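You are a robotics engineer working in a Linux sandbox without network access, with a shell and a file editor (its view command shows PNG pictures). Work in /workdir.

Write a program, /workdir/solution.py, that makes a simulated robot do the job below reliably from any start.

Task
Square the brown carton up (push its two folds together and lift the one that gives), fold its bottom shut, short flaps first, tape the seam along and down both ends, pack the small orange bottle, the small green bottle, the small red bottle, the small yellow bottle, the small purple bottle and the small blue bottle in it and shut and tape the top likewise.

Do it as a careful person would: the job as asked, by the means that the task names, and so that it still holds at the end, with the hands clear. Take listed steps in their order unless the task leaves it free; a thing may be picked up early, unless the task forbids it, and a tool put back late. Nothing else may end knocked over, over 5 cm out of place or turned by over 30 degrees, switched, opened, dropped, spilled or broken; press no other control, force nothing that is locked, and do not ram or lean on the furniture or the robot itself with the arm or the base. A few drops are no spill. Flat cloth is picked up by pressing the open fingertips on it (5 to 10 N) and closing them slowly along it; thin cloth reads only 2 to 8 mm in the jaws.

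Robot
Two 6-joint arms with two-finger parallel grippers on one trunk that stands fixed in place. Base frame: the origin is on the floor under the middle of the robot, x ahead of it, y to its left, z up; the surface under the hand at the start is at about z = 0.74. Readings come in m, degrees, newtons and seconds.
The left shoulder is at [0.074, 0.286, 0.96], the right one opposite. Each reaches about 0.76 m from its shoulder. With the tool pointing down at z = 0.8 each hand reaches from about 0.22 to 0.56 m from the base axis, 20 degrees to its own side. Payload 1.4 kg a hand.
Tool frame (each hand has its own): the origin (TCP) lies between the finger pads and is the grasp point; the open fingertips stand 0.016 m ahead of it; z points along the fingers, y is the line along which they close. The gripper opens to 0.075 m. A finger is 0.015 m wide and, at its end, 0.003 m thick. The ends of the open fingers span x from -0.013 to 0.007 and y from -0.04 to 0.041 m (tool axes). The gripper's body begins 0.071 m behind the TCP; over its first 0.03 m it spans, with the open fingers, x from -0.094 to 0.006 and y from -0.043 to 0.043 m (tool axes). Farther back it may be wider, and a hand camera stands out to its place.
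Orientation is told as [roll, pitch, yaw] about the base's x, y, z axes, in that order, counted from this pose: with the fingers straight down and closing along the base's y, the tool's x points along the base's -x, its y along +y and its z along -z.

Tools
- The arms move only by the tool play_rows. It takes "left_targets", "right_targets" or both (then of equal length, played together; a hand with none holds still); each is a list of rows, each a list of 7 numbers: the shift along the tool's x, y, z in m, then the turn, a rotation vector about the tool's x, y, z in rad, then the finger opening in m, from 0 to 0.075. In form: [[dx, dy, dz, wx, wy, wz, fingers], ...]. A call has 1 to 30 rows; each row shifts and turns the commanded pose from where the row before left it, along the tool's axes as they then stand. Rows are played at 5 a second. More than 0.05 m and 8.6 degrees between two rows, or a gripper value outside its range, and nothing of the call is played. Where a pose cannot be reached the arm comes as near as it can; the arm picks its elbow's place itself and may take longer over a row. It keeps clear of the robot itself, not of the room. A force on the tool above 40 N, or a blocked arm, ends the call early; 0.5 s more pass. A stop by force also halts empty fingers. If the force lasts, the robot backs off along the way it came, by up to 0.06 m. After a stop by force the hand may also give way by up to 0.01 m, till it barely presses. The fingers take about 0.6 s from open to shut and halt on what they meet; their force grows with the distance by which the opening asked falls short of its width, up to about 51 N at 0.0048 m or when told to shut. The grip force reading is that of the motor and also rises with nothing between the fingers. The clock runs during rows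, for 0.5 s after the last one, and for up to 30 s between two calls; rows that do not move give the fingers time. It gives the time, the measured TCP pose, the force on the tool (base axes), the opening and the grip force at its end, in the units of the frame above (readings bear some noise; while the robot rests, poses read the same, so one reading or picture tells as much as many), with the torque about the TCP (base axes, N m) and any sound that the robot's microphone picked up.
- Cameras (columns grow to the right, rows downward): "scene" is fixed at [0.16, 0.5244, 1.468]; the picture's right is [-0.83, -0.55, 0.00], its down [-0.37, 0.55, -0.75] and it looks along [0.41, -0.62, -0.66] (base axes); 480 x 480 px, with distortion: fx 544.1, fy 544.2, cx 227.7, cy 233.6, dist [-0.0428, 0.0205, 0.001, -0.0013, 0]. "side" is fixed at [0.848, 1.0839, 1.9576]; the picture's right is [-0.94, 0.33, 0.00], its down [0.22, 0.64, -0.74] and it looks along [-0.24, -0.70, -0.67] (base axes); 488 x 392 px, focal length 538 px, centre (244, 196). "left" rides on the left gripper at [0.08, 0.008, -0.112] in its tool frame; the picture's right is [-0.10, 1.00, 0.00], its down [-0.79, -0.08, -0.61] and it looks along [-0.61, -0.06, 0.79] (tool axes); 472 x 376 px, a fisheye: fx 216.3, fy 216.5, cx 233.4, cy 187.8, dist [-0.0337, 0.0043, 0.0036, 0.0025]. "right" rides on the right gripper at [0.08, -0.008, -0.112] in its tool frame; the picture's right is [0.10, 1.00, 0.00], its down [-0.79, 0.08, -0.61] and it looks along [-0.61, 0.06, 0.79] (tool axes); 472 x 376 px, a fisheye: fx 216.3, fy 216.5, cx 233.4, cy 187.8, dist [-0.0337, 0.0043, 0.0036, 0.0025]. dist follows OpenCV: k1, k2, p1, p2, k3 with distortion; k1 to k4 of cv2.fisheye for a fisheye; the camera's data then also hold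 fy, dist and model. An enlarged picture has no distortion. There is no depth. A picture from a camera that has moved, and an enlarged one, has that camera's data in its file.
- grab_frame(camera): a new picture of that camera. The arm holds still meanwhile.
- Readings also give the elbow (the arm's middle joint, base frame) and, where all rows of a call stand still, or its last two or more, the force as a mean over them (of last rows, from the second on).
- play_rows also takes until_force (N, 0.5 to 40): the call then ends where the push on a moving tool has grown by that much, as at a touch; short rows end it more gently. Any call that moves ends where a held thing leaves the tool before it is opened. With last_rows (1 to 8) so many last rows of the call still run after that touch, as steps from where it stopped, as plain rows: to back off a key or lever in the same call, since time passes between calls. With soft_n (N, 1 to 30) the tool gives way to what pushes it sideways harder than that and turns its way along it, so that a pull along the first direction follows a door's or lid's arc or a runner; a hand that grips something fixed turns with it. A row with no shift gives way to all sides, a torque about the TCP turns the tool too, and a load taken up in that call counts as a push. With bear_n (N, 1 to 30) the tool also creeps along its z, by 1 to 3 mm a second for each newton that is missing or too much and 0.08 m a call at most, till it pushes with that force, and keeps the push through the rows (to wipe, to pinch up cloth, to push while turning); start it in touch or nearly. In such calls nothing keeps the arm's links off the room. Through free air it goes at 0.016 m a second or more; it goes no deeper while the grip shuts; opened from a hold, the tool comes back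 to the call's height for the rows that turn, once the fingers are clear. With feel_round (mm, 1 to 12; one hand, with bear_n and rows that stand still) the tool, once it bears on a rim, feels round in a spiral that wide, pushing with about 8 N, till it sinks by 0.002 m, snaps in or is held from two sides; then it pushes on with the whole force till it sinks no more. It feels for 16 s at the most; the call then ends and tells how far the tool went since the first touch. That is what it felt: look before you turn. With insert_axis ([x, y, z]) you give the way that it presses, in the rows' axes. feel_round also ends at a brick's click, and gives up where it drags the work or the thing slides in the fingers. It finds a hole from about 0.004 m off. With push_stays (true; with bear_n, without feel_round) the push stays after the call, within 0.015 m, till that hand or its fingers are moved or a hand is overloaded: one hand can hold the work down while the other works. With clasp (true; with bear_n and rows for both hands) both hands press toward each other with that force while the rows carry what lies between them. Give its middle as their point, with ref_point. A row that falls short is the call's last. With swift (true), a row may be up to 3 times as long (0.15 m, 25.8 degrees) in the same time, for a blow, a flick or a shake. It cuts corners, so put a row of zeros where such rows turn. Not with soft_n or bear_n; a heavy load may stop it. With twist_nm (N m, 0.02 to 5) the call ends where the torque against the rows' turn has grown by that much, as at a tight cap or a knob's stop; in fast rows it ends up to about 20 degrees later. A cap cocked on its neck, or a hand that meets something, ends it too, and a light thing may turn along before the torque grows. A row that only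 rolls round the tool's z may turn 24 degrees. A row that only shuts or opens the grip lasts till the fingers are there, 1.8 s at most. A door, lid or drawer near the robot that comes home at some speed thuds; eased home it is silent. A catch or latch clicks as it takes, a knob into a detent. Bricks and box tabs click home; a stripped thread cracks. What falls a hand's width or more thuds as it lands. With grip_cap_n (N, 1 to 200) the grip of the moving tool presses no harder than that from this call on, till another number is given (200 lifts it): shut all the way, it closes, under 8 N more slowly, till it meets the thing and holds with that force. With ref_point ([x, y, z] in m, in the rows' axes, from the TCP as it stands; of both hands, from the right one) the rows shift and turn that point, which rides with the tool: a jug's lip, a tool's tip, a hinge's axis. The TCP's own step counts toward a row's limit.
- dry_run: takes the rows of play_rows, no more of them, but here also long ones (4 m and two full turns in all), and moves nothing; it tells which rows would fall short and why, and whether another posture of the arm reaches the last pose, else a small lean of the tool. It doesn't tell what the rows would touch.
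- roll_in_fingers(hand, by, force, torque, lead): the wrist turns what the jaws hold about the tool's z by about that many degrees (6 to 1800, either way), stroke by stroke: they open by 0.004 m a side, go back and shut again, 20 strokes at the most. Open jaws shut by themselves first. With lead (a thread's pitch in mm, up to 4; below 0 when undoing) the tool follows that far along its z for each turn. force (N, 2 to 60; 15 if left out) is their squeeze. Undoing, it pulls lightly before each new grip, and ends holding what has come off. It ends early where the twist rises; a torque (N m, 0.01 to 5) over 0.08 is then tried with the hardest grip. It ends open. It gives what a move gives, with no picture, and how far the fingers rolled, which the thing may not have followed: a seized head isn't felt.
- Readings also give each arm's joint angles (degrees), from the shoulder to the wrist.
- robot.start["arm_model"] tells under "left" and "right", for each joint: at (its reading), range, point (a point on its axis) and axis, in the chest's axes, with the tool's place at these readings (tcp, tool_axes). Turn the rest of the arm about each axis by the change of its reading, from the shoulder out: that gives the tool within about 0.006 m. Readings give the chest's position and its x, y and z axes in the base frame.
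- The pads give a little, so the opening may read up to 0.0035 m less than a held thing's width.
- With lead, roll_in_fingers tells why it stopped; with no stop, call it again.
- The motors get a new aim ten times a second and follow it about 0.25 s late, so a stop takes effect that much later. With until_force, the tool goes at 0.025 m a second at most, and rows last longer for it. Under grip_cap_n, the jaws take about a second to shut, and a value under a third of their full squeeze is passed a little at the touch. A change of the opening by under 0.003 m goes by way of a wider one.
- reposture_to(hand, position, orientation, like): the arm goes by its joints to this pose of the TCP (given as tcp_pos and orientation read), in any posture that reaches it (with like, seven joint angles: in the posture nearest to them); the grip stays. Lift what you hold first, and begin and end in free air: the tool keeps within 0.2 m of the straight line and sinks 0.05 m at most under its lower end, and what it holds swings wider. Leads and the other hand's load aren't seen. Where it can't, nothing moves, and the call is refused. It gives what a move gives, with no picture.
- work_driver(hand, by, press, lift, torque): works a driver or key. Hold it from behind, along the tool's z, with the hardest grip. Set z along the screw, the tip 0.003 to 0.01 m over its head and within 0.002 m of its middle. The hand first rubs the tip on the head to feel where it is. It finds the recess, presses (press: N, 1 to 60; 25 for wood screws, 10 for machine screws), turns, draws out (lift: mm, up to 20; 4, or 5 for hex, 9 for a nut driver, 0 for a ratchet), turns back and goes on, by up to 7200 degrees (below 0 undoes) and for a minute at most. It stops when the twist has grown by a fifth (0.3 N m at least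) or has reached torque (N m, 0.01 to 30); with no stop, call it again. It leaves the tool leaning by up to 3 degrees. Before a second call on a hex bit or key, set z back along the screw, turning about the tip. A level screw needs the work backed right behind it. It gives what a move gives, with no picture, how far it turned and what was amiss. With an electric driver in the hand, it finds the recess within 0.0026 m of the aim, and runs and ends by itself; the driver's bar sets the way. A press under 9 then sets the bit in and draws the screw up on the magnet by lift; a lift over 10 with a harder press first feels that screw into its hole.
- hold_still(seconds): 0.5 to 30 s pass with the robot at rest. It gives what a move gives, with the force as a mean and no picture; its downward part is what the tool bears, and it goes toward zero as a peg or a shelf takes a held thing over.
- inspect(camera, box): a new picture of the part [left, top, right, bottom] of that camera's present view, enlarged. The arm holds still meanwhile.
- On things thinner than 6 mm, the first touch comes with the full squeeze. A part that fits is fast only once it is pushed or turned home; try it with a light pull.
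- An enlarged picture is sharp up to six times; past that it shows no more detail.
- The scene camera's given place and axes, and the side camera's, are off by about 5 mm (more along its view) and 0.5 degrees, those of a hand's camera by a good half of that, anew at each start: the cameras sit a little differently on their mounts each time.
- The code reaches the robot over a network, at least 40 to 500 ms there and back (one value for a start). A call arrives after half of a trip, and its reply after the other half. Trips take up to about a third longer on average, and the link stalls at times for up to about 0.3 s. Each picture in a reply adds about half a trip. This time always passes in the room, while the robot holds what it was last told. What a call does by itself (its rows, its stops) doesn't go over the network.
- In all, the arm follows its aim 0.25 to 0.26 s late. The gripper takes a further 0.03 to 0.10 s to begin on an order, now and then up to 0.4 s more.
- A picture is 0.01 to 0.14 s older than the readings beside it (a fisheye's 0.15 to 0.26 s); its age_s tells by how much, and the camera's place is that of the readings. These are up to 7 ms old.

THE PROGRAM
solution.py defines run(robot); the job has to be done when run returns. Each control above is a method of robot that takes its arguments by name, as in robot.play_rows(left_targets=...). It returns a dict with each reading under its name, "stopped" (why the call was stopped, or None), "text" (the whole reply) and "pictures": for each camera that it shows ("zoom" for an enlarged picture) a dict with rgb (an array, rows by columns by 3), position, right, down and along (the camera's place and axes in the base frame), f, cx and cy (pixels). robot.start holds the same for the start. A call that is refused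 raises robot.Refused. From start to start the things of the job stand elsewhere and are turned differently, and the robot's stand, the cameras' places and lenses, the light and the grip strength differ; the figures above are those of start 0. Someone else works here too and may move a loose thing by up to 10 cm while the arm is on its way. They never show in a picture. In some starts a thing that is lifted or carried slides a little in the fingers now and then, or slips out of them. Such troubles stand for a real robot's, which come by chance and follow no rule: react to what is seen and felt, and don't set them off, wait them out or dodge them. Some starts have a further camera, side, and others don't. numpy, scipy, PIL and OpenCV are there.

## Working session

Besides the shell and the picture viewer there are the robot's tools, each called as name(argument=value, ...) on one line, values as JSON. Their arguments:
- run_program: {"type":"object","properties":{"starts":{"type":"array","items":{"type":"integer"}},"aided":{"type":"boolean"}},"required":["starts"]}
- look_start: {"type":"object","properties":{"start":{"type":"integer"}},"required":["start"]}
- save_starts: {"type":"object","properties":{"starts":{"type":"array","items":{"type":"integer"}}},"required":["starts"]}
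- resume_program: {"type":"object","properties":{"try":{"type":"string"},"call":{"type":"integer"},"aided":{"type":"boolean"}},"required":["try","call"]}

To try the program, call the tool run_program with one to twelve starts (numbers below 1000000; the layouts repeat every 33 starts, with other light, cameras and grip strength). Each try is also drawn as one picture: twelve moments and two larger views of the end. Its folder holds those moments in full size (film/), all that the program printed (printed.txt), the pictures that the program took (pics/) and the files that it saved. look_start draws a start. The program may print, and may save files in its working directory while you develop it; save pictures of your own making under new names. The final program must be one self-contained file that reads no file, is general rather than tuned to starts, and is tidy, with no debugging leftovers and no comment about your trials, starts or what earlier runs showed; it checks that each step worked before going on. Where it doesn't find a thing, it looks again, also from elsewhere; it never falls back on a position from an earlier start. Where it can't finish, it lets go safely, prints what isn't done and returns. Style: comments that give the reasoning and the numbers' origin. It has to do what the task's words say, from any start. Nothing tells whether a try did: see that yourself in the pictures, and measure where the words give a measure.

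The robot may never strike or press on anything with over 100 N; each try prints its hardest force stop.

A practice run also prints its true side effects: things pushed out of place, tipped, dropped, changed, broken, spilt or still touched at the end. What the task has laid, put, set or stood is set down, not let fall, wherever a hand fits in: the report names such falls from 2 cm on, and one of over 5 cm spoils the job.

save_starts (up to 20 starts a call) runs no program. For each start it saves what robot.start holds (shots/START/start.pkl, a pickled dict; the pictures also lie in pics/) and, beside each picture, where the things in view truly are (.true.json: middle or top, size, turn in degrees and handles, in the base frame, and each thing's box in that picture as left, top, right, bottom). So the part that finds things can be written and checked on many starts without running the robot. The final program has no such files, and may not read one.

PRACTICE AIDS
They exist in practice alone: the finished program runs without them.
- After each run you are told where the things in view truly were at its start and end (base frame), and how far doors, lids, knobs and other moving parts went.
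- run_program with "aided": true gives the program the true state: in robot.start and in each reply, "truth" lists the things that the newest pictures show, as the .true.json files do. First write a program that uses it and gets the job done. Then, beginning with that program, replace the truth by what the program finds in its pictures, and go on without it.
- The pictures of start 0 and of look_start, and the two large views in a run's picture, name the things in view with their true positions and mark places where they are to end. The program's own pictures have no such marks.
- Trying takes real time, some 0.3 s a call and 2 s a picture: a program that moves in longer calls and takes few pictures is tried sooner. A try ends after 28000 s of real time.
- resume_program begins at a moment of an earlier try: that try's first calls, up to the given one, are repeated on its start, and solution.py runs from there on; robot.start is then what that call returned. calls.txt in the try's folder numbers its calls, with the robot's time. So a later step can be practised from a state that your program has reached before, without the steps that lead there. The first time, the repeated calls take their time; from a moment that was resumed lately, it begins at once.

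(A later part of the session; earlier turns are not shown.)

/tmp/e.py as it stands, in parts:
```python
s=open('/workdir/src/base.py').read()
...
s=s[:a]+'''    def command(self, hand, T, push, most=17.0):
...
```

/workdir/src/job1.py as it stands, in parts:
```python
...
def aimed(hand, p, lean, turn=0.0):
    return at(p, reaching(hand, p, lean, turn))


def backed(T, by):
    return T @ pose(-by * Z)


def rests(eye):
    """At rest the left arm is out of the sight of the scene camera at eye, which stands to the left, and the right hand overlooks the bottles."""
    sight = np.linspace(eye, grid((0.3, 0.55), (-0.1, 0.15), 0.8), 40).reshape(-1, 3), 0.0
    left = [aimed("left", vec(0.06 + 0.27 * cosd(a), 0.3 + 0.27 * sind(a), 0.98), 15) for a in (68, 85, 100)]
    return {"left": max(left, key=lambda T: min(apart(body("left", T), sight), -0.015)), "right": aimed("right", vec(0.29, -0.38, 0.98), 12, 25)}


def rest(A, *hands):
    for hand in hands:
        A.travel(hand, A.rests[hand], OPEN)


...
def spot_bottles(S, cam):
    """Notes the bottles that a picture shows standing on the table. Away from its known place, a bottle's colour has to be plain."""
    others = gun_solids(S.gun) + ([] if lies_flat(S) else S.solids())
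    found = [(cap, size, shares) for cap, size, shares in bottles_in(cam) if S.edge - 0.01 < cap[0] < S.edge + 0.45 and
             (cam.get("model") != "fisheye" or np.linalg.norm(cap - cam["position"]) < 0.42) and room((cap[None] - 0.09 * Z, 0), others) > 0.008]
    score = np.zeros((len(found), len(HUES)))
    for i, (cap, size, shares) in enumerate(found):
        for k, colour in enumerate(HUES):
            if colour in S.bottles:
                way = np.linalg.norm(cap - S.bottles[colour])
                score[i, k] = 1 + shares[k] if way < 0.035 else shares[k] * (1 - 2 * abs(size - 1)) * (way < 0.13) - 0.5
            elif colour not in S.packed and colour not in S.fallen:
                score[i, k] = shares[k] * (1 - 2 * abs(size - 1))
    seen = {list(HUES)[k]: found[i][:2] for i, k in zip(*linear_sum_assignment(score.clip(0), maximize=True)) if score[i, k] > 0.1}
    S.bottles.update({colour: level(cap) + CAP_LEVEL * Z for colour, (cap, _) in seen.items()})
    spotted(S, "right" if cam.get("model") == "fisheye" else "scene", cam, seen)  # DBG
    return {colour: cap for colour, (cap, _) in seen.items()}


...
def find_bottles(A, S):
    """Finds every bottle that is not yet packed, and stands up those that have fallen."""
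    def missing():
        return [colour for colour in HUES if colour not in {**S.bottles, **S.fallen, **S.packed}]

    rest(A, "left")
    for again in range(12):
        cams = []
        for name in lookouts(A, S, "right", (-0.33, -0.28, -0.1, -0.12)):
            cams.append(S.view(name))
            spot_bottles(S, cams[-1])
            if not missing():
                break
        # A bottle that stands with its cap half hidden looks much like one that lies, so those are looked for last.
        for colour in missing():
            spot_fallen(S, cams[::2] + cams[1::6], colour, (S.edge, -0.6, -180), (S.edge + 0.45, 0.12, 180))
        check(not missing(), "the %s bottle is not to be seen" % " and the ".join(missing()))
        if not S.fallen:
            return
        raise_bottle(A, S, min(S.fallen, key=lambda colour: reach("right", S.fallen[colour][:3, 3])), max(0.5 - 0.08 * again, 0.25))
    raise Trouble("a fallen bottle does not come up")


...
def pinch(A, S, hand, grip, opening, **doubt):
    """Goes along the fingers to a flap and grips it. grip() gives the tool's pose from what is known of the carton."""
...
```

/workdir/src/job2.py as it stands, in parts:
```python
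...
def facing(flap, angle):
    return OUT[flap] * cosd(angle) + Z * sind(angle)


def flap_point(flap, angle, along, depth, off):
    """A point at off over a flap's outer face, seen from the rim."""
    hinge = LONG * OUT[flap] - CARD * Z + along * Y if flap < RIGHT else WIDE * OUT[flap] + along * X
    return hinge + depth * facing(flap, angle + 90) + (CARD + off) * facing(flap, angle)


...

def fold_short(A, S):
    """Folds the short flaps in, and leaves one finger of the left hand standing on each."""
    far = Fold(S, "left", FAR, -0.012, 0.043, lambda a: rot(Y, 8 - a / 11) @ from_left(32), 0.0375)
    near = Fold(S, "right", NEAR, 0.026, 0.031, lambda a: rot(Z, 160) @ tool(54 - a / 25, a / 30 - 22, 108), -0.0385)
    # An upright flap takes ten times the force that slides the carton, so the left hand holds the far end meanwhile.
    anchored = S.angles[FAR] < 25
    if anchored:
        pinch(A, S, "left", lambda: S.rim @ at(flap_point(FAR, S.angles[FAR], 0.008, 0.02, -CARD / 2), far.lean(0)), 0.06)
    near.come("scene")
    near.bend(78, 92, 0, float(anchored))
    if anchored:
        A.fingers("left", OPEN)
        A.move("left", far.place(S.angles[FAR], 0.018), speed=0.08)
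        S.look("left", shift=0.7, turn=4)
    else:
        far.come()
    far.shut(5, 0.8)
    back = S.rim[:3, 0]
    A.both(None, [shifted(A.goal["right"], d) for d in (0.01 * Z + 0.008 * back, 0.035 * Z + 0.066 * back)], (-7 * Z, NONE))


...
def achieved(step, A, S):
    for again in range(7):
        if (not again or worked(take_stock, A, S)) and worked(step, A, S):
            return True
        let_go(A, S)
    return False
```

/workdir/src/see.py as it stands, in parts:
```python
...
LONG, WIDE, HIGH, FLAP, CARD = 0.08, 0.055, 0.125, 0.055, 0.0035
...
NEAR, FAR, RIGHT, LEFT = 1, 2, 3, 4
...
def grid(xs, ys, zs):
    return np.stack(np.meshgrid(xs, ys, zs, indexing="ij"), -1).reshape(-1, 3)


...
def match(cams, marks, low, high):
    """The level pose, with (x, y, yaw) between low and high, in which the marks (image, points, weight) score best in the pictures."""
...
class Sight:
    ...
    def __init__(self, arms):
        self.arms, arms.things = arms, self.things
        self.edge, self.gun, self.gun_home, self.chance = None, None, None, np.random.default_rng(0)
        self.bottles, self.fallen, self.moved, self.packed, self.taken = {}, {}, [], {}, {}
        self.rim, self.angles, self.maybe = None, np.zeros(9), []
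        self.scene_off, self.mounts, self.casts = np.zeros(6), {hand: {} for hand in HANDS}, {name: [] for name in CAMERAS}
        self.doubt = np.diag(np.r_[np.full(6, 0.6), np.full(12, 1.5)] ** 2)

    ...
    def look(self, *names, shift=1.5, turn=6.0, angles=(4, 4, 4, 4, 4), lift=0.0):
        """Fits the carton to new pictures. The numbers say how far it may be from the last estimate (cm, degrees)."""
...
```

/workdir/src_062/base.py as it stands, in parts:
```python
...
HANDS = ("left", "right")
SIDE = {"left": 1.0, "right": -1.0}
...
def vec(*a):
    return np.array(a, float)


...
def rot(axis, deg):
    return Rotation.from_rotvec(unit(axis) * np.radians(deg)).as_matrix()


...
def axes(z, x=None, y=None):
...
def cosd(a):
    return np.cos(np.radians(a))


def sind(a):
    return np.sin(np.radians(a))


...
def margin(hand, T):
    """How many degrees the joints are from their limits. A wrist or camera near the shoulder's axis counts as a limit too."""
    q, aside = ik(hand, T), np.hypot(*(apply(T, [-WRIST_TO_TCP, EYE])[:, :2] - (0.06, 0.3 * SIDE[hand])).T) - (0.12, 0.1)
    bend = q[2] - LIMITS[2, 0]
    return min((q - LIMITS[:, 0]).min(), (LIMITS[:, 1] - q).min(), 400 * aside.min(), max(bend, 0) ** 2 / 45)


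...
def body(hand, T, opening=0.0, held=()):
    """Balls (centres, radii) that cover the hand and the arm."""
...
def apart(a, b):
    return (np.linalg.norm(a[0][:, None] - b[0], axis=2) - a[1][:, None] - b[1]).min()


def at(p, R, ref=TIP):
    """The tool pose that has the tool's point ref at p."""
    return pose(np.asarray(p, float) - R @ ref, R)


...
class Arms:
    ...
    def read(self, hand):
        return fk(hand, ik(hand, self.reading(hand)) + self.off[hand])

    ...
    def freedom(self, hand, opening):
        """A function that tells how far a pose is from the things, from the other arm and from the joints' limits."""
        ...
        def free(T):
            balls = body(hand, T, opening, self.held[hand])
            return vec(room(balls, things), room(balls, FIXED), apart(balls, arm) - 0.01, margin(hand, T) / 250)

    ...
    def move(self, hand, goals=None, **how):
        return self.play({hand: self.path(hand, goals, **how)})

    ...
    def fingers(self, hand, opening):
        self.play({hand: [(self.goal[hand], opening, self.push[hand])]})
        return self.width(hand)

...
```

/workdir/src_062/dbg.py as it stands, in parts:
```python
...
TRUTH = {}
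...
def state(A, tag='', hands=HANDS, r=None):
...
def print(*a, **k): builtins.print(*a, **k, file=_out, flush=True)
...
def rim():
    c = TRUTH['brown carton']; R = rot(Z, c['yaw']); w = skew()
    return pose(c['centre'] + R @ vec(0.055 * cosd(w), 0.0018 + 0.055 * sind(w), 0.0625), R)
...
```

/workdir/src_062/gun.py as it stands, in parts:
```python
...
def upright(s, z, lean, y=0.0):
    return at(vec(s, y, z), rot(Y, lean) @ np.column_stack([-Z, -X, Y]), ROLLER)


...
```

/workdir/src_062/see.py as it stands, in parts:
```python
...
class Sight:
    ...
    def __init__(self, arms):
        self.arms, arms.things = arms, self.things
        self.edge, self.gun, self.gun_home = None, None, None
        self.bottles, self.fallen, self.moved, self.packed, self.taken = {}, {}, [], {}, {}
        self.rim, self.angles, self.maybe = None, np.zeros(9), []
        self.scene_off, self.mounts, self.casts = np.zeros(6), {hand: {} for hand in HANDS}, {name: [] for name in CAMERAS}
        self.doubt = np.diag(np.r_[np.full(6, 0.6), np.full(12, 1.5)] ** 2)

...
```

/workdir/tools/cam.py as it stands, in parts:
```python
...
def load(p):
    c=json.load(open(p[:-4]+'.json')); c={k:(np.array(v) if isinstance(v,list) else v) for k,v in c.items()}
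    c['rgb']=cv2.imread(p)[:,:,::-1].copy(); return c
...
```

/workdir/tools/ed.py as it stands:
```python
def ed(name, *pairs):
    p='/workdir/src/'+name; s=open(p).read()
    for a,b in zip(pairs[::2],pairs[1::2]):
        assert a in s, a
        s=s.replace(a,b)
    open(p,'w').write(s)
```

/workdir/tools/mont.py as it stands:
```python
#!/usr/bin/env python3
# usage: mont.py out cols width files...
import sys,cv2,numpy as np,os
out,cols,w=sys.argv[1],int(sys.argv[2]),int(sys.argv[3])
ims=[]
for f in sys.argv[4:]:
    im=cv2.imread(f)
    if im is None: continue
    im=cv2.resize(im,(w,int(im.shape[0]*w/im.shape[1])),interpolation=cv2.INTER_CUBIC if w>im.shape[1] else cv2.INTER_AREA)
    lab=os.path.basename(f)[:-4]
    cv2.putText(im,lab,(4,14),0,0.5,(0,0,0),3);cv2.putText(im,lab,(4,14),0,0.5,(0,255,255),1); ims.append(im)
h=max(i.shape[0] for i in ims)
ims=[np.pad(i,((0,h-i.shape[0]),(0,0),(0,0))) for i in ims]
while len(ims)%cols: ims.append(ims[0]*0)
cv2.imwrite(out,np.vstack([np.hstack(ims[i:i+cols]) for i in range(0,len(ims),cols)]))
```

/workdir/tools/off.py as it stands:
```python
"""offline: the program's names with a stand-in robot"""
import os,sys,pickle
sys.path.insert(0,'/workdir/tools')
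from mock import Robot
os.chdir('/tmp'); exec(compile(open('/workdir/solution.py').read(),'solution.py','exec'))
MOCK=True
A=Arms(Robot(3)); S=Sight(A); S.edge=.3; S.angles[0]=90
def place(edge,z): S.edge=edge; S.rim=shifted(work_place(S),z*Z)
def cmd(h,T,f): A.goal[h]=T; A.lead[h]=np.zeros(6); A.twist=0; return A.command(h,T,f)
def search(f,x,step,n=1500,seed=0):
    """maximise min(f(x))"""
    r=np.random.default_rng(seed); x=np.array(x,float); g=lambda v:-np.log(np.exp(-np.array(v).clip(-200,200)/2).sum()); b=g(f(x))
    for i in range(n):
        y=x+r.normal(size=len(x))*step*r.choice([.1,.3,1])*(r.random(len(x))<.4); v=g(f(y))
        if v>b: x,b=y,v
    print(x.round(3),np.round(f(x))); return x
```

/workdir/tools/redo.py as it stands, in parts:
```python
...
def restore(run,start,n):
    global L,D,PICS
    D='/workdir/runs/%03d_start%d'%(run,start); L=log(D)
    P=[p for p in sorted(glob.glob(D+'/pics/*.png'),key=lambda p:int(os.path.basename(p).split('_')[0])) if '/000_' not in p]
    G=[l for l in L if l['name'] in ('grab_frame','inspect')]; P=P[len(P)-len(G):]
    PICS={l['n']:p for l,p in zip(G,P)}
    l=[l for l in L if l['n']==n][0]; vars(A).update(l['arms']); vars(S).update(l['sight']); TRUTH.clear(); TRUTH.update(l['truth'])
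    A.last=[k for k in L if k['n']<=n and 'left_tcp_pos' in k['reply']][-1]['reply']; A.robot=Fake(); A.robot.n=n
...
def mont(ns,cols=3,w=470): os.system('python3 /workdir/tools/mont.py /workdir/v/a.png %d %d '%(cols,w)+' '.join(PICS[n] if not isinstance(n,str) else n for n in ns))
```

```bash
cd /workdir/tools; python3 - <<'E'
exec(open('/workdir/tools/redo.py').read())
restore(64,2025,366); a=[PICS[k] for k in sorted(PICS) if k<=367][-1]; b=[PICS[k] for k in sorted(PICS) if k<=190 and 'scene' in PICS[k]][-1]
print(load(a)['position'],A.rests['left'][:3,3], [l['reply'].get('left_joint angles') for l in L if l['n'] in (364,365)])
restore(64,2035,703); c=[PICS[k] for k in (703,705,706,708)]
mont([a,b]+c,3,500)
restore(64,2046,305)
for l in L:
    if 300<=l['n']<=307 and 'left_tcp_pos' in l['reply']: print(l['n'],l['name'],l['reply']['time_s'],l['reply']['left_tcp_pos'],l['reply']['left_orientation'],len(l['args'].get('left_targets',[])))
print(S.edge)
E
```

```text
[0.16   0.5914 1.2895] [0.1596 0.5465 0.9955] [[-66.8, -7.4, 0.0, 107.0, 64.8, 89.9, 0.8], None]
300 play_rows 487.2 [0.3345, 0.2734, 0.7647] [-0.9, -1.8, -114.6] 1
302 play_rows 489.1 [0.3427, 0.275, 0.7993] [0.2, -0.4, -114.6] 5
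306 play_rows 506.3 [0.2626, 0.0363, 1.0808] [80.3, -44.7, -121.7] 30
0.30700000000000016
```

View /workdir/v/a.png

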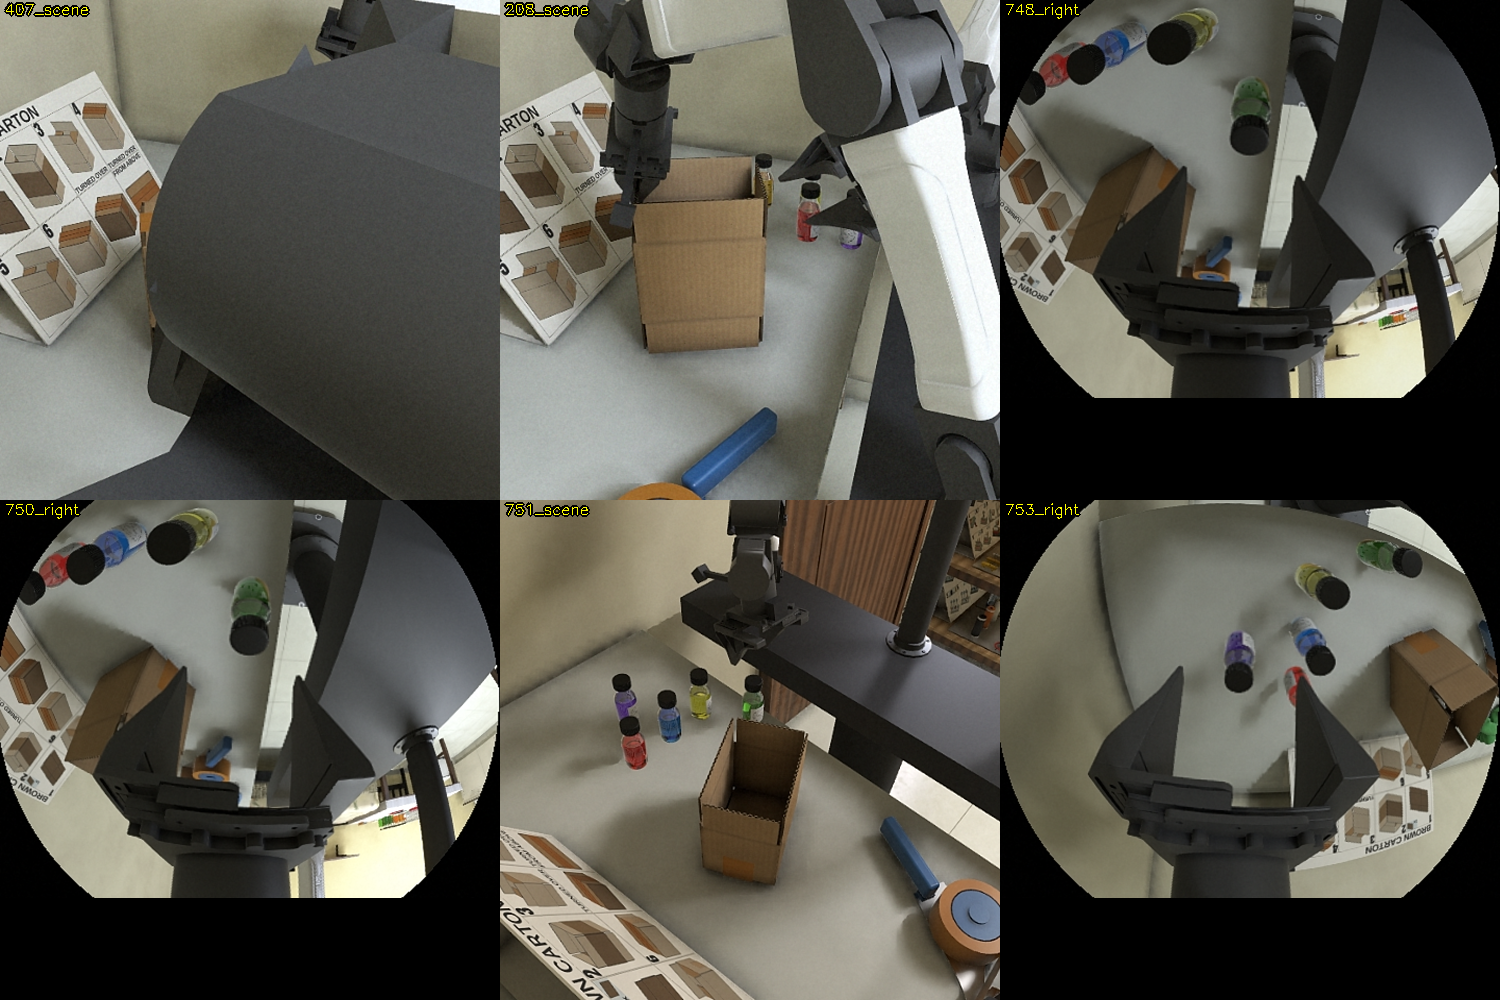

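```bash
cd /workdir/tools; sed -n '/^def pinch/,$p' ../src/job1.py | grep -v '# DBG'; sed -n '/^def gripper/,/^def room/p' ../src/base.py; grep -n "CREASE" ../src/see.py ../src/job1.py | head -2; python3 - <<'E'
exec(open('/workdir/tools/redo.py').read())
restore(64,2035,703); print('edge',S.edge)
import json
eyes=[json.load(open(f))['position'] for f in glob.glob('/workdir/runs/06[0124]*/pics/000_scene.json')+glob.glob('/workdir/shots/*/pics/000_scene.json')]
eyes=np.unique(np.round(eyes,2),axis=0); print(len(eyes),eyes.min(0),eyes.max(0))
for eye in eyes:
    sight = np.linspace(eye, grid((0.3, 0.55), (-0.1, 0.15), 0.8), 40).reshape(-1, 3), 0.0
    r=[apart(body("left", aimed("left", vec(0.06 + d * cosd(a), 0.3 + d * sind(a), z), 15)), sight) for a,d,z in ((68,.27,.98), (85,.27,.98), (100,.27,.98),(115,.27,.98))]
    if r[0]<0.03: print(eye,np.round(r,3))
E
```

```text
def pinch(A, S, hand, grip, opening, **doubt):
    """Goes along the fingers to a flap and grips it. grip() gives the tool's pose from what is known of the carton."""
    for _ in range(4):
        guess = grip()
        A.travel(hand, backed(guess, 0.02 + opening), opening)
        S.look("scene", hand, **doubt)
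        if gap(grip(), guess)[0] < 0.03:
            A.move(hand, backed(grip(), 0.04), speed=0.08)
            A.settle(hand, 0.003)
            A.move(hand, grip(), speed=0.06)
            A.settle(hand, 0.003)
            if 0.001 < A.fingers(hand, 0) < 0.005 or MOCK:
                return
            A.fingers(hand, opening)
            A.move(hand, backed(grip(), 0.05), speed=0.08)
    raise Trouble("the %s hand has missed the flap" % hand)


def pinch_raised(A, S):
    pinch(A, S, "right", lambda: S.rim @ crease(S.angles[0], 1) @ flap_grip(S.angles[RIGHT]), 0.04, angles=(S.angles[0] / 15, 0, 0, 8, 0))


def pinch_other(A, S):
    """Between the short flaps a strip of the other long flap, 0.05 m wide, stands free even while the carton is flat."""
    grip = at(vec(0.047, -CARD / 2, 0.033), rot(Y, 36) @ axes(-Z, x=X))
    pinch(A, S, "left", lambda: S.rim @ crease(S.angles[0], -1) @ grip, 0.04, angles=(1, 0, 0, 5, 0), lift=0.8)


def stand_up(A, S):
    """Stands the flat carton up by its raised flap, bottom end up, and takes the opposite flap with the left hand."""
    rest(A, "left")
    pinch_raised(A, S)
    start, lying, W, poses = flat(S) @ pose(WIDE * X), (S.rim, S.angles), work_place(S), [A.goal["right"]]
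    for s in np.linspace(0, 1, 12):
        middle = start[:3, 3] + s * (W[:3, 3] + vec(0.025, 0.045, 0) - start[:3, 3])
        middle[2] = TABLE + 0.015 + (HIGH / 2 + FLAP) * sind(90 * s)
        S.rim = pose(middle, rot(Z, yaw_of(start) + s * wrap(-160 - yaw_of(start))) @ rot(X, 90 - 90 * s)) @ pose(HIGH / 2 * Z)
        poses.append(S.rim @ inv(lying[0]) @ poses[0])
    S.rim = shifted(S.rim, -0.01 * Z)
    try:
        A.move("right", poses, speed=0.1, spin=25)
        A.move("right", shifted(poses[-1], -0.01 * Z), speed=0.04)
        A.settle("right")
        pinch_other(A, S)
        check(A.width("right") > 0.001, "the flap has slipped from the right hand")
    except Trouble:
        # A flat carton does not stand by itself, so it is laid down again.
        A.fingers("left", 0.04)
        rest(A, "left")
        if A.width("right") > 0.001:
            A.move("right", poses[np.argmin([gap(T, A.goal["right"])[1] for T in poses])::-1], speed=0.08, spin=25)
        S.rim, S.angles = lying
        raise


def open_walls(A, S):
    """Draws the long walls apart by the gripped flaps. Held 45 degrees past square for 20 s, the folds spring back to square."""
    rim, end, (first, raised) = S.rim, shifted(work_place(S), (TABLE + HIGH + FLAP + 0.005) * Z), S.angles[[0, RIGHT]]
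    grips = {hand: inv(rim @ crease(first, -SIDE[hand])) @ A.goal[hand] for hand in HANDS}

    def draw(squares, rims, force):
        S.rim, S.angles[0] = end, min(0.7 * squares.max(), 90)
        A.play({hand: [(K @ crease(a, -SIDE[hand]) @ grips[hand], 0, -SIDE[hand] * force * min(1, a / 15) * K[:3, :3] @ vec(-sind(a), cosd(a), 0))
                       for a, K in zip(squares, rims)] for hand in HANDS})

    for shares in np.linspace(0.015, 1, 36).reshape(3, -1):
        draw(np.interp(shares, (0, 1), (first, 135)), [blend(rim, end, min(1.5 * s, 1)) for s in shares], 5)
    A.robot.hold_still(seconds=20)
    draw(np.linspace(130, 90, 10), [end] * 10, 0)
    A.both(*(shifted(A.goal[hand], -0.005 * Z) for hand in HANDS), (-Z, -Z), speed=0.03)
    A.fingers("left", 0.04)
    A.move("left", backed(A.goal["left"], 0.06))
    S.look("scene", "left")
    A.travel("left", shifted(A.goal["left"], 0.15 * Y))
    # The raised flap is bent back 15 degrees past straight.
    hinge, T = S.rim @ crease(S.angles[0], 1), A.goal["right"]
    A.move("right", [turned(T, hinge[:3, 3], hinge[:3, 0], a) for a in np.linspace(0, 15 - raised, 10)], push=-3 * Z)
    S.angles[RIGHT] = -5
    A.move("right", turned(T, hinge[:3, 3], hinge[:3, 0], -raised))
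    A.fingers("right", 0.05)
    A.move("right", backed(A.goal["right"], 0.06))


def square_up(A, S):
    if lies_flat(S):
        make_room(A, S)
        lay_ready(A, S)
        raise_flap(A, S)
        stand_up(A, S)
    else:
        pinch_raised(A, S)
        pinch_other(A, S)
    open_walls(A, S)
    S.look("scene", "right")
    check(abs(S.angles[0] - 90) < 10, "the carton has not stayed square")
def gripper(hand, opening):
    """Balls (x, y, z, radius) that cover the fingers, their racks, the motor and the camera, in the tool's axes."""
    balls = [(x, s * (opening / 2 + 0.7 * r), z, r) for x, z, r in FINGER_BALLS for s in (-1, 1)]
    balls += [(x, s * (0.045 - opening / 4), -0.085, 0.016) for x in (-0.01, -0.044, -0.078) for s in (-1, 1)]
    balls += [(-0.044, 0, z, 0.031) for z in (-0.11, -0.14, -0.17)]
    return balls + [(0.02, 0, -0.122, 0.008), (0.05, 0, -0.122, 0.008), (0.08, 0.008 * SIDE[hand], -0.112, 0.018)]


def body(hand, T, opening=0.0, held=()):
    """Balls (centres, radii) that cover the hand and the arm."""
    balls = np.array([*gripper(hand, opening), *held])
    shoulder, elbow, wrist, centre = fk(hand, ik(hand, T), True)[1]
    across = unit(np.cross(shoulder - vec(0.06, 0.3 * SIDE[hand], 0.96), Z))
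    knee = elbow + 0.06 * rot(across, 90 - FORE_BEND) @ unit(wrist - elbow)
    motor = centre + 0.066 * np.cross(across, unit(centre - wrist))
    arm = np.vstack([np.linspace(wrist, motor, 3)[1:], np.linspace(wrist, knee, 6), np.linspace(elbow, shoulder, 5)[:3]])
    return np.vstack([apply(T, balls[:, :3]), arm]), np.r_[balls[:, 3], 0.036, 0.036, np.linspace(0.036, 0.07, 6), np.full(3, 0.06)]


def tool(back, left, yaw):
    """The tool's axes when it is turned by yaw and its wrist then leans back (to the robot) and to the left."""
    return Rotation.from_rotvec(np.radians([-left, -back, 0])).as_matrix() @ rot(Z, yaw) @ DOWN


def bearing(hand, p):
    return atan2d(p[1] - 0.3 * SIDE[hand], p[0] - 0.06)


def reaching(hand, p, lean, turn=0.0):
    """The tool's axes when it leans from p toward its own shoulder, which gives it the longest reach."""
    return rot(Z, bearing(hand, p) + turn) @ tool(lean, 0, 0)


# The table, the plate that the arms stand on, the mast between them, and the side on which the table stands against a wall.
FIXED = [(pose(vec(0.7, 0, TABLE - 0.1)), vec(0.5, 1, 0.1)), (pose(vec(0, 0, 0.88)), vec(0.145, 0.45, 0.03)),
         (pose(vec(0, 0, 1.3)), vec(0.06, 0.06, 0.5)), (pose(vec(0.5, -0.7, 1)), vec(1, 0.2, 1))]


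def room(balls, solids):
../src/see.py:6:SHORT_CREASE, LONG_CREASE = 0.19, 0.27
../src/job1.py:409:        pushes = [s * LONG_CREASE / FLAP / cosd(25) * (cosd(a) * away + sind(a) * Z) for a, s in zip(np.minimum(1.5 * angles, 65 - angles), shares)]
edge 0.23900000000000007
56 [-0.16  0.27  1.29] [0.86 1.64 2.23]
[-0.16  0.59  2.23] [0.01  0.011 0.012 0.013]
[-0.16  1.64  1.95] [-0.015  0.012  0.069  0.071]
[-0.01  0.93  1.6 ] [-0.033  0.005  0.048  0.056]
[0.01 0.38 1.65] [0.002 0.004 0.005 0.006]
[0.01 0.63 1.81] [0.011 0.032 0.033 0.034]
[0.05 0.92 1.49] [-0.02   0.023  0.078  0.08 ]
[0.06 0.89 1.51] [-0.024  0.031  0.08   0.082]
[0.06 0.89 1.66] [-0.011  0.047  0.076  0.08 ]
[0.13 0.63 1.39] [-0.012  0.047  0.083  0.083]
[0.14 0.62 1.33] [-0.017  0.045  0.089  0.091]
[0.16 0.59 1.29] [-0.012  0.054  0.096  0.098]
[0.2  0.66 1.32] [0.016 0.097 0.126 0.128]
[0.2  0.92 1.5 ] [0.028 0.119 0.141 0.142]
```

```bash
cd /workdir; python3 - <<'E'
import glob,re,pickle
for f in sorted(glob.glob('runs/059_start*/out.txt')+glob.glob('runs/06[04]_start*/out.txt')):
    L=open(f).read().split('\n'); s=f.split('/')[1]; st=None; est=None
    for l in L:
        if l.startswith('=='): st=l.split()[1]; done=False; first=None
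        m=re.match(r'  look#\d+ (\w+) .*?\) (\S+) (\S+) (\S+) (\S+) (\S+)',l)
        if m:
            prev=est; est=m.groups()[4:6]
        if l.startswith('pinched') and st in('2shut','5shut') and not first: first=prev
        if l.startswith('ready 1') and not done:
            done=True; k='B' if st=='2shut' else 'T'; s+=' | %s est%s %s'%(k,first,re.findall(r'[fb]%s-?\d+'%k,l))
    M=pickle.load(open(f.replace('out.txt','marks.pkl'),'rb')) if 0 else None
    print(s.replace("'",''))
E
cd tools; python3 - <<'E'
exec(open('/workdir/tools/redo.py').read())
o=[]
for f in sorted(glob.glob('/workdir/runs/05[89]_start*/marks.pkl')+glob.glob('/workdir/runs/06[04]_start*/marks.pkl')):
    M=pickle.load(open(f,'rb'))[-1]; t=M['truth'].get('folded blue t-shirt')
    if t and M['sight']['edge']: o.append('%s:%.0f'%(f.split('start')[1].split('/')[0],(M['sight']['edge']-t['centre'][0]+.145)*1000))
print(*o)
E
sed -n '/^def table_edge/,/^HUES/p' ../src/see.py
```

```text
059_start14 | B est(-6, -0) [bB-7] | T est(1, -1) []
059_start15 | B est(-7, -1) [bB-10] | T est(1, -1) []
059_start16 | B est(-9, -1) [bB-10] | T est(2, -4) []
059_start19 | B est(-8, -1) [bB-10] | T est(2, -3) []
059_start21 | B est(-7, -2) [bB-8]
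059_start25 | B est(-3, -2) [bB-4] | T est(2, -5) []
059_start7
059_start8 | B est(-8, -1) [bB-10] | T est(3, -2) []
060_start15 | B est(-10, -1) [bB-11] | T est(1, -2) []
060_start20 | B est(-8, -1) [bB-9] | T est(1, -3) []
060_start21 | B est(-7, -2) [bB-7] | T est(1, -3) []
060_start23 | B est(-9, -2) [bB-10] | T est(1, -5) []
060_start28 | B est(-9, -1) [bB-10] | T est(1, -2) []
060_start29 | B est(-6, -2) [bB-5] | T est(0, -4) []
060_start32 | B est(-8, -1) [bB-11] | T est(2, -3) []
060_start7 | B est(-4, -1) [bB-5] | T est(3, -4) []
064_start2020 | B est(-2, -1) [] | T est(1, -3) []
064_start2022 | B est(-10, -2) [bB-11] | T est(1, -1) []
064_start2023 | B est(-20, -5) [bB-40] | T est(1, 8) [fT8]
064_start2024 | B est(-4, -1) [bB-6] | T est(2, -4) []
064_start2025 | B est(-8, -1) [bB-9]
064_start2026 | B est(-4, -0) [bB-3] | T est(1, -4) []
064_start2030 | B est(-8, -1) [bB-8] | T est(2, -4) []
064_start2035 | B est(-5, -1) [bB-7]
064_start2038 | B est(-5, -3) [bB-5] | T est(3, -6) []
064_start2039 | B est(-8, -2) [bB-9] | T est(2, -3) []
064_start2046 | B est(-7, -1) [bB-8]
064_start2047 | B est(-8, -0) [bB-10] | T est(3, -0) []
11:-1 13:-3 14:16 18:5 21:-1 24:-1 25:3 27:3 30:-1 31:-1 4:3 6:-1 14:3 15:7 16:3 19:-1 21:1 25:3 8:47 15:7 20:7 21:1 23:-1 28:-3 29:-7 32:-1 7:-3 2020:-9 2022:1 2023:5 2024:3 2025:37 2026:-1 2030:-3 2035:39 2038:-1 2039:-9 2046:7 2047:31
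def table_edge(cam):
    """The x of the table's near edge: the farthest line across the picture at which the plain grey ends."""
    xs, ys = np.arange(0.16, 0.47, 0.002), np.arange(-0.45, 0.55, 0.005)
    q = project(cam, grid(xs, ys, TABLE)).reshape(len(xs), len(ys), 2)
    light, colour, clear = (cv2.blur(sample(cam[k], q), (5, 1)) for k in ("light", "colour", "clear"))
    grey = (colour[8:] < 0.1) & (np.abs(light[8:]) < 0.4) & (np.minimum(clear[8:], clear[:-8]) > 0.9) & (colour[:-8] < 0.25)
    step = ramp(np.abs(light[6:-2] - light[2:-6]) + np.abs(colour[6:-2] - colour[2:-6]), 0.04, 0.1)
    score = (step * grey).sum(1) / (grey.sum(1) + 15)
    return xs[4:-4][score > 0.75 * score.max()][-1] - 0.003


# The bottles: their height and radius, their black caps' height and radius, and the hues of what they hold, each with its spread.
TALL, ROUND, CAP_TALL, CAP_ROUND = 0.107, 0.021, 0.015, 0.016
CAP_LEVEL = TABLE + TALL - CAP_TALL / 2
HUES = {"orange": (67, 10), "green": (125, 12), "red": (2, 12), "yellow": (92, 5), "purple": (-72, 14), "blue": (-130, 19)}
```

```bash
cd /workdir/tools; grep -n "^OUT\|^NEAR" ../src/*.py; python3 - <<'E'
exec(open('/workdir/tools/off.py').read())
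A.rests=rests(vec(.16,.52,1.47))
for h in HANDS: A.goal[h]=A.cmd[h]=A.rests[h]
for hand,flap in zip(HANDS,(LEFT,RIGHT)):
  for sx in (1,-1):
    for lean in (0,15,25,35):
      for out in (0,10):
        r=[]
        for e,z in ((.3,.869),(.3,.92),(.4,.869),(.4,.92)):
            place(e,z); S.angles[1:5]=0; S.angles[flap]=10; free=A.freedom(hand,.04)
            g=lambda a: S.rim@at(flap_point(flap,a,0,.035,-CARD/2),rot(X,-SIDE[hand]*(a-out))@rot(Y,lean)@axes(-Z,x=sx*X))
            r.append((min(free(T)[0] for T in (g(10),backed(g(10),.03)))*1000,min(margin(hand,T) for T in (g(10),backed(g(10),.06),g(-28),backed(g(-8),.05)))))
        r=np.min(r,0)
        if r[1]>-20: print(hand,sx,lean,out,r.round())
print(g(10)[:3,2]@S.rim[:3,:3], facing(RIGHT,100))
E
```

```text
../src/see.py:8:NEAR, FAR, RIGHT, LEFT = 1, 2, 3, 4
../src/see.py:9:OUT = {NEAR: X, FAR: -X, RIGHT: Y, LEFT: -Y}
left 1 25 10 [14. -3.]
left 1 35 0 [ 17. -17.]
left 1 35 10 [13. 11.]
left -1 15 10 [13. -1.]
left -1 25 0 [  4. -10.]
left -1 25 10 [8. 6.]
left -1 35 0 [-4.  2.]
left -1 35 10 [-2.  7.]
right 1 25 0 [17. 16.]
right 1 25 10 [14. 19.]
right 1 35 0 [17. 38.]
right 1 35 10 [13. 40.]
[-0.5736 -0.     -0.8192] [ 0.     -0.1736  0.9848]
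```

```bash
cd /workdir/tools; python3 - <<'E'
from ed import ed
ed('job2.py','''def fold_short(A, S):
    """Folds the short flaps in, and leaves one finger of the left hand standing on each."""
''','''def spread(A, S, hand, flap):
    """Bends a long flap so far out that it springs back to upright."""
    def grip(angle):
        return S.rim @ at(flap_point(flap, angle, 0, 0.038, -CARD / 2), rot(X, SIDE[hand] * (8 - angle)) @ rot(Y, 35) @ axes(-Z, x=X))

    pinch(A, S, hand, lambda: grip(S.angles[flap]), 0.04)
    A.move(hand, [grip(angle) for angle in (0, -8, -16, -24)], push=-3 * Z, speed=0.03)
    A.move(hand, [grip(-14), grip(-5)], speed=0.03)
    S.angles[flap] = -5
    A.fingers(hand, 0.04)
    A.move(hand, backed(grip(-5), 0.05), speed=0.08)
    S.look("scene", hand, shift=1, turn=4)
    state(A, "spread")  # DBG
    rest(A, hand)


def fold_short(A, S):
    """Folds the short flaps in, and leaves one finger of the left hand standing on each."""
    # A long flap that leans in by 5 degrees locks the upright short ones. After a failed try, a lesser lean is suspect too.
    for hand, flap in zip(HANDS, (LEFT, RIGHT)):
        if S.angles[flap] > 4.5 - 4 * S.failures and S.angles[[NEAR, FAR]].min() < 15:
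            spread(A, S, hand, flap)
''',
'''    for again in range(7):
        if (not again or''','''    for S.failures in range(7):
        if (not S.failures or''')
ed('see.py','self.edge, self.gun, self.gun_home, self.chance = None, None, None, np.random.default_rng(0)','self.edge, self.gun, self.gun_home = None, None, None\n        self.failures, self.chance = 0, np.random.default_rng(0)')
ed('job1.py','S.edge - 0.01 < cap[0]','S.edge - 0.06 < cap[0]','(S.edge, -0.6, -180)','(S.edge - 0.03, -0.6, -180)',
'''    left = [aimed("left", vec(0.06 + 0.27 * cosd(a), 0.3 + 0.27 * sind(a), 0.98), 15) for a in (68, 85, 100)]
    return {"left": max(left, key=lambda T: min(apart(body("left", T), sight), -0.015)), "right": aimed("right", vec(0.29, -0.38, 0.98), 12, 25)}
''','''    left = {a: aimed("left", vec(0.06 + 0.27 * cosd(a), 0.3 + 0.27 * sind(a), 0.98), 15) for a in (68, 77, 85, 100)}
    least = max(left, key=lambda a: min(apart(body("left", left[a]), sight), 0.01) - a / 2000)
    return {"left": left[least], "right": aimed("right", vec(0.29, -0.38, 0.98), 12, 25)}
''')
E
cd ..; echo 2020; grep -B8 -A2 'Trouble' runs/064_start2020/out.txt | sed 's/ C \[[^]]*\] y/ y/; s/ err.*//' | grep -v 'spot#' | cut -c1-190; echo 2023; grep -m1 -A32 '   slid' runs/064_start2023/out.txt | sed 's/ C \[[^]]*\] y/ y/; s/ t90.*| G/ G/' | cut -c1-150
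```

```text
2020
  look#352 r q0.84 K(0.465 -0.021 0.920; -155) 89 89 90 87 90 0 0 -0 0
fold 93 86 [-57.  26.] #352 | l e(3 2 3; 1 -2 0) F(-1.4 1.4 11.1) w0.0 | r e(-1 -5 -1; -2 -1 0) F(1.8 -0.6 10.6) w74.2 | y-153 t90 bB87 W89 fB90 lB90 rB90
held #356 | l e(0 0 -3; 1 0 -0) F(-0.1 0.4 -1.1) w0.0 | r e(-1 -6 -1; -2 -1 -0) F(1.7 -0.5 12.5) w74.4 | y-153 t90 bB86 W89 fB90 lB90 rB90
   gun [-0.     0.004  0.   ] -2
lifted #366 | l e(-4 1 -2; 0 1 0) F(-0.1 -1.3 -5.0) w21.8 | y-153 t90 bB86 W89 fB90 lB90 rB90 | G [0.429, 0.331, 0.795] y67 t1
  look#368 sr q0.79 K(0.466 -0.019 0.920; -154) 89 90 90 88 90 0 0 -0 0
   tilt 8
!! 369 stopped in row 17 (left hand): the held thing left the tool; the commanded pose is now the measured one [] [0.1296 0.1057]
Trouble: the held thing left the tool.
end #369 | l e(-0 -0 -0; 0 0 0) F(-1.1 -0.2 -0.8) w0.0 | r e(-0 -0 -0; 0 0 0) F(-0.6 -0.6 5.5) w74.4 | y-153 t90 bB83 W89 fB88 lB90 rB89
   anchored left 376 [0.001 0.1  ] None
--
gripped orange #625 | r e(1 -0 1; 0 -0 -0) F(-2.7 1.2 0.3) w31.6 | y22 t90 bB90 W90 lB90
   stow [-0.053 -0.028  0.   ] 36 [-2.5 10. ] 90 [0. 5.] 5
  look#629 sr q0.87 K(0.466 -0.004 0.869; -158) 90 2 2 1 -1 90 90 90 90
  look#631 r q0.72 K(0.466 -0.005 0.868; -159) 90 1 1 1 -1 90 90 90 90
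in #636 | r e(4 2 17; 1 -2 -0) F(-0.4 -0.2 0.1) w31.6 | y22 t90 W90 fB90
Trouble: the bottle does not go in.
end #637 | l e(-3 -0 4; -0 0 0) F(-0.7 0.8 -0.8) w74.7 | r e(-1 0 4; -0 -0 0) F(2.6 1.8 0.3) w31.6 | y22 t90 W90 lB90
down #645 | r e(-6 -3 0; -0 1 -1) F(-1.8 0.4 7.6) w31.6 | y22 t90 bB90 W90 lB90
2023
   slid [ 1.5 -1.  -1. ] [-1.   1.5 -4. ]
   twist 320 19
roll [-87.   1. -52.] #321 | l e(8 5 8; -0 -1 2) F(-4.9 -3.5 -4.9) w21.8 | y-153 t88 bB90 W90 fB90 lB90 rB90 | G [0.2, -0.043, 0.97] y25 t90
   twist 322 19
roll [-90.  -3. -31.] #323 | l e(6 -0 4; -1 -1 2) F(-4.7 -2.7 -5.6) w21.8 | y-153 t88 bB90 W90 fB90 lB90 rB90 | G [0.203, -0.045, 0.991] y24 t90
      > heard: rip
   twist 324 19
roll [-93.  -3.  -7.] #325 | l e(3 -2 1; -2 -1 1) F(-5.4 -1.8 -6.0) w21.8 | y-154 t88 bB90 W90 fB90 lB90 rB90 | G [0.204, -0.044, 1.015] y22 t91
      > heard: rip
roll [-71.   3.  25.] #327 | l e(21 13 8; -0 -4 3) F(-0.6 -0.2 -5.4) w21.8 | y-154 t88 bB90 W90 fB90 lB90 rB90 | G [0.236, -0.026, 1.056] y25 t90
      > heard: rip
roll [-62.   2.  18.] #329 | l e(10 6 -3; 0 -2 1) F(-1.5 1.1 -4.6) w21.8 | y-154 t88 bB90 W90 fB90 lB90 rB90 | G [0.259, -0.017, 1.06] y29 t89
roll [-61.   3.  15.] #331 | l e(7 7 -0; 1 -1 1) F(-0.9 0.7 4.4) w21.8 | y-154 t88 bB90 W90 fB90 lB90 rB90 | G [0.259, -0.016, 1.061] y28 t89
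roll [-46.   2.  15.] #332 | l e(2 3 -0; 1 -1 1) F(-2.4 0.3 3.7) w21.8 | y-154 t88 bB90 W90 fB90 lB90 rB90 | G [0.274, -0.012, 1.061] y30 t89
      > heard: rip
roll [-6. -0. 16.] #337 | l e(6 2 0; 1 -2 2) F(-1.5 -0.9 2.4) w21.8 | y-154 t89 bB90 W90 fB90 lB90 rB90 | G [0.341, 0.018, 1.077] y-180 t89
roll [27. -3. 15.] #338 | l e(6 -1 -0; 1 -3 2) F(-1.4 -0.4 2.7) w21.8 | y-154 t89 bB90 W90 fB90 lB90 rB90 | G [0.392, 0.04, 1.082] y-159 t89
roll [51. -3. 15.] #339 | l e(6 -1 -0; 1 -4 2) F(-3.0 0.3 4.2) w21.8 | y-154 t89 bB90 W90 fB90 lB90 rB90 | G [0.453, 0.072, 1.081] y-157 t90
roll [62. -3. 15.] #340 | l e(-0 -3 -1; 1 -4 2) F(-2.2 -0.4 4.2) w21.8 | y-154 t89 bB90 W90 fB90 lB90 rB90 | G [0.501, 0.097, 1.066] y-156 t90
      > heard: snap
roll [77.  2. 15.] #344 | l e(-5 0 -1; 1 -3 2) F(-3.3 -0.2 2.7) w21.8 | y-154 t89 bB90 W90 fB90 lB90 rB90 | G [0.515, 0.108, 1.064] y-157 t90
roll [106.   6. -19.] #345 | l e(11 12 -35; 3 -6 2) F(-2.5 0.2 -3.9) w21.8 | y-154 t89 bB90 W90 fB90 lB90 rB90 | G [0.534, 0.118, 1.034] y-157 t89
roll [ 97.   1. -19.] #346 | l e(1 1 -2; 0 -1 1) F(-0.6 0.4 -4.7) w21.8 | y-154 t89 bB90 W90 fB90 lB90 rB90 | G [0.544, 0.118, 1.025] y-158 t89
roll [ 92.   1. -20.] #347 | l e(-3 -1 -2; 0 0 0) F(2.0 1.9 -2.6) w21.8 | y-154 t89 bB90 W90 fB90 lB90 rB90 | G [0.545, 0.118, 1.022] y-158 t89
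roll [100.  -0. -18.] #348 | l e(0 -0 -3; 0 1 0) F(-0.3 -0.6 -5.0) w21.8 | y-154 t89 bB90 W90 fB90 lB90 rB90 | G [0.544, 0.124, 1.023] y-159 t89
roll [ 95.  -2. -22.] #349 | l e(0 -2 -4; 0 0 0) F(8.1 1.9 -3.8) w21.8 | y-154 t89 bB90 W90 fB90 lB90 rB90 | G [0.542, 0.124, 1.019] y-159 t89
roll [100.  -1.  -4.] #350 | l e(1 -1 11; 0 -1 0) F(-1.6 0.2 -3.8) w21.8 | y-154 t89 bB90 W90 fB90 lB90 rB90 | G [0.55, 0.108, 1.039] y-159 t89
roll [95. -0. -9.] #351 | l e(0 -0 9; 0 -1 -0) F(7.8 2.7 -3.0) w21.8 | y-154 t89 bB90 W90 fB90 lB90 rB90 | G [0.548, 0.107, 1.034] y-159 t89
      > heard: rip
roll [ 96.   1. -45.] #352 | l e(-0 1 -0; 0 -1 -0) F(4.6 1.5 -2.9) w21.8 | y-154 t89 bB90 W90 fB90 lB90 rB90 | G [0.546, 0.108, 0.998] y-159 t89
      > heard: rip
roll [ 96.   1. -64.] #353 | l e(0 1 -0; 0 -1 -0) F(6.1 3.6 -3.0) w21.8 | y-154 t89 bB90 W90 fB90 lB90 rB90 | G [0.546, 0.108, 0.979] y-159 t89
roll [111.  -1. -86.] #354 | l e(-4 -3 -4; 0 1 0) F(3.5 0.1 -4.1) w21.8 | y-154 t89 bB90 W90 fB90 lB90 rB90 | G [0.548, 0.104, 0.965] y-160 t88
```

```bash
cd /workdir/tools; cat strokes | head -30; python3 - <<'E'
exec(open('/workdir/tools/redo.py').read())
restore(64,2023,337); print(TRUTH['blue tape gun'])
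E
```

```text
#!/usr/bin/env python3
import sys,re,glob
N=int(sys.argv[2]) if len(sys.argv)>2 else 7
for d in sorted(glob.glob('/workdir/runs/%s'%sys.argv[1])):
    t=open(d+'/out.txt').read()
    for part in t.split('   tilt ')[1:]:
        s=d.split('/')[-1].replace('_start','/')[1:]+' T'+part[0]; n=0
        for l in part.split('\n'):
            if l.startswith('roll '):
                n+=1
                if n<=N: v=[int(float(x)) for x in re.search(r'\[(.*?)\]',l).group(1).split()]; s+=' %d,%d,%d'%tuple(v)
            elif 'heard:' in l and 0<n<=N: s+=l.split('heard:')[1].replace(' rip','r').replace(' snap','S')
            elif l.startswith('   taped') and len(l.split('[')[1].split())in(6,7) and len(re.findall(r'\d\.',l.split('[')[1]))==6: s+=' | '+l.split('[')[1][:3]; break
        print(s)
{'name': 'blue tape gun', 'centre': [0.341, 0.018, 1.077], 'size': [0.307, 0.125, 0.058], 'yaw': -180.0, 'tilt': 89, 'foot_top_z': [0.92, 1.233], 'handles': [[0.361, 0.025, 1.169]]}
```

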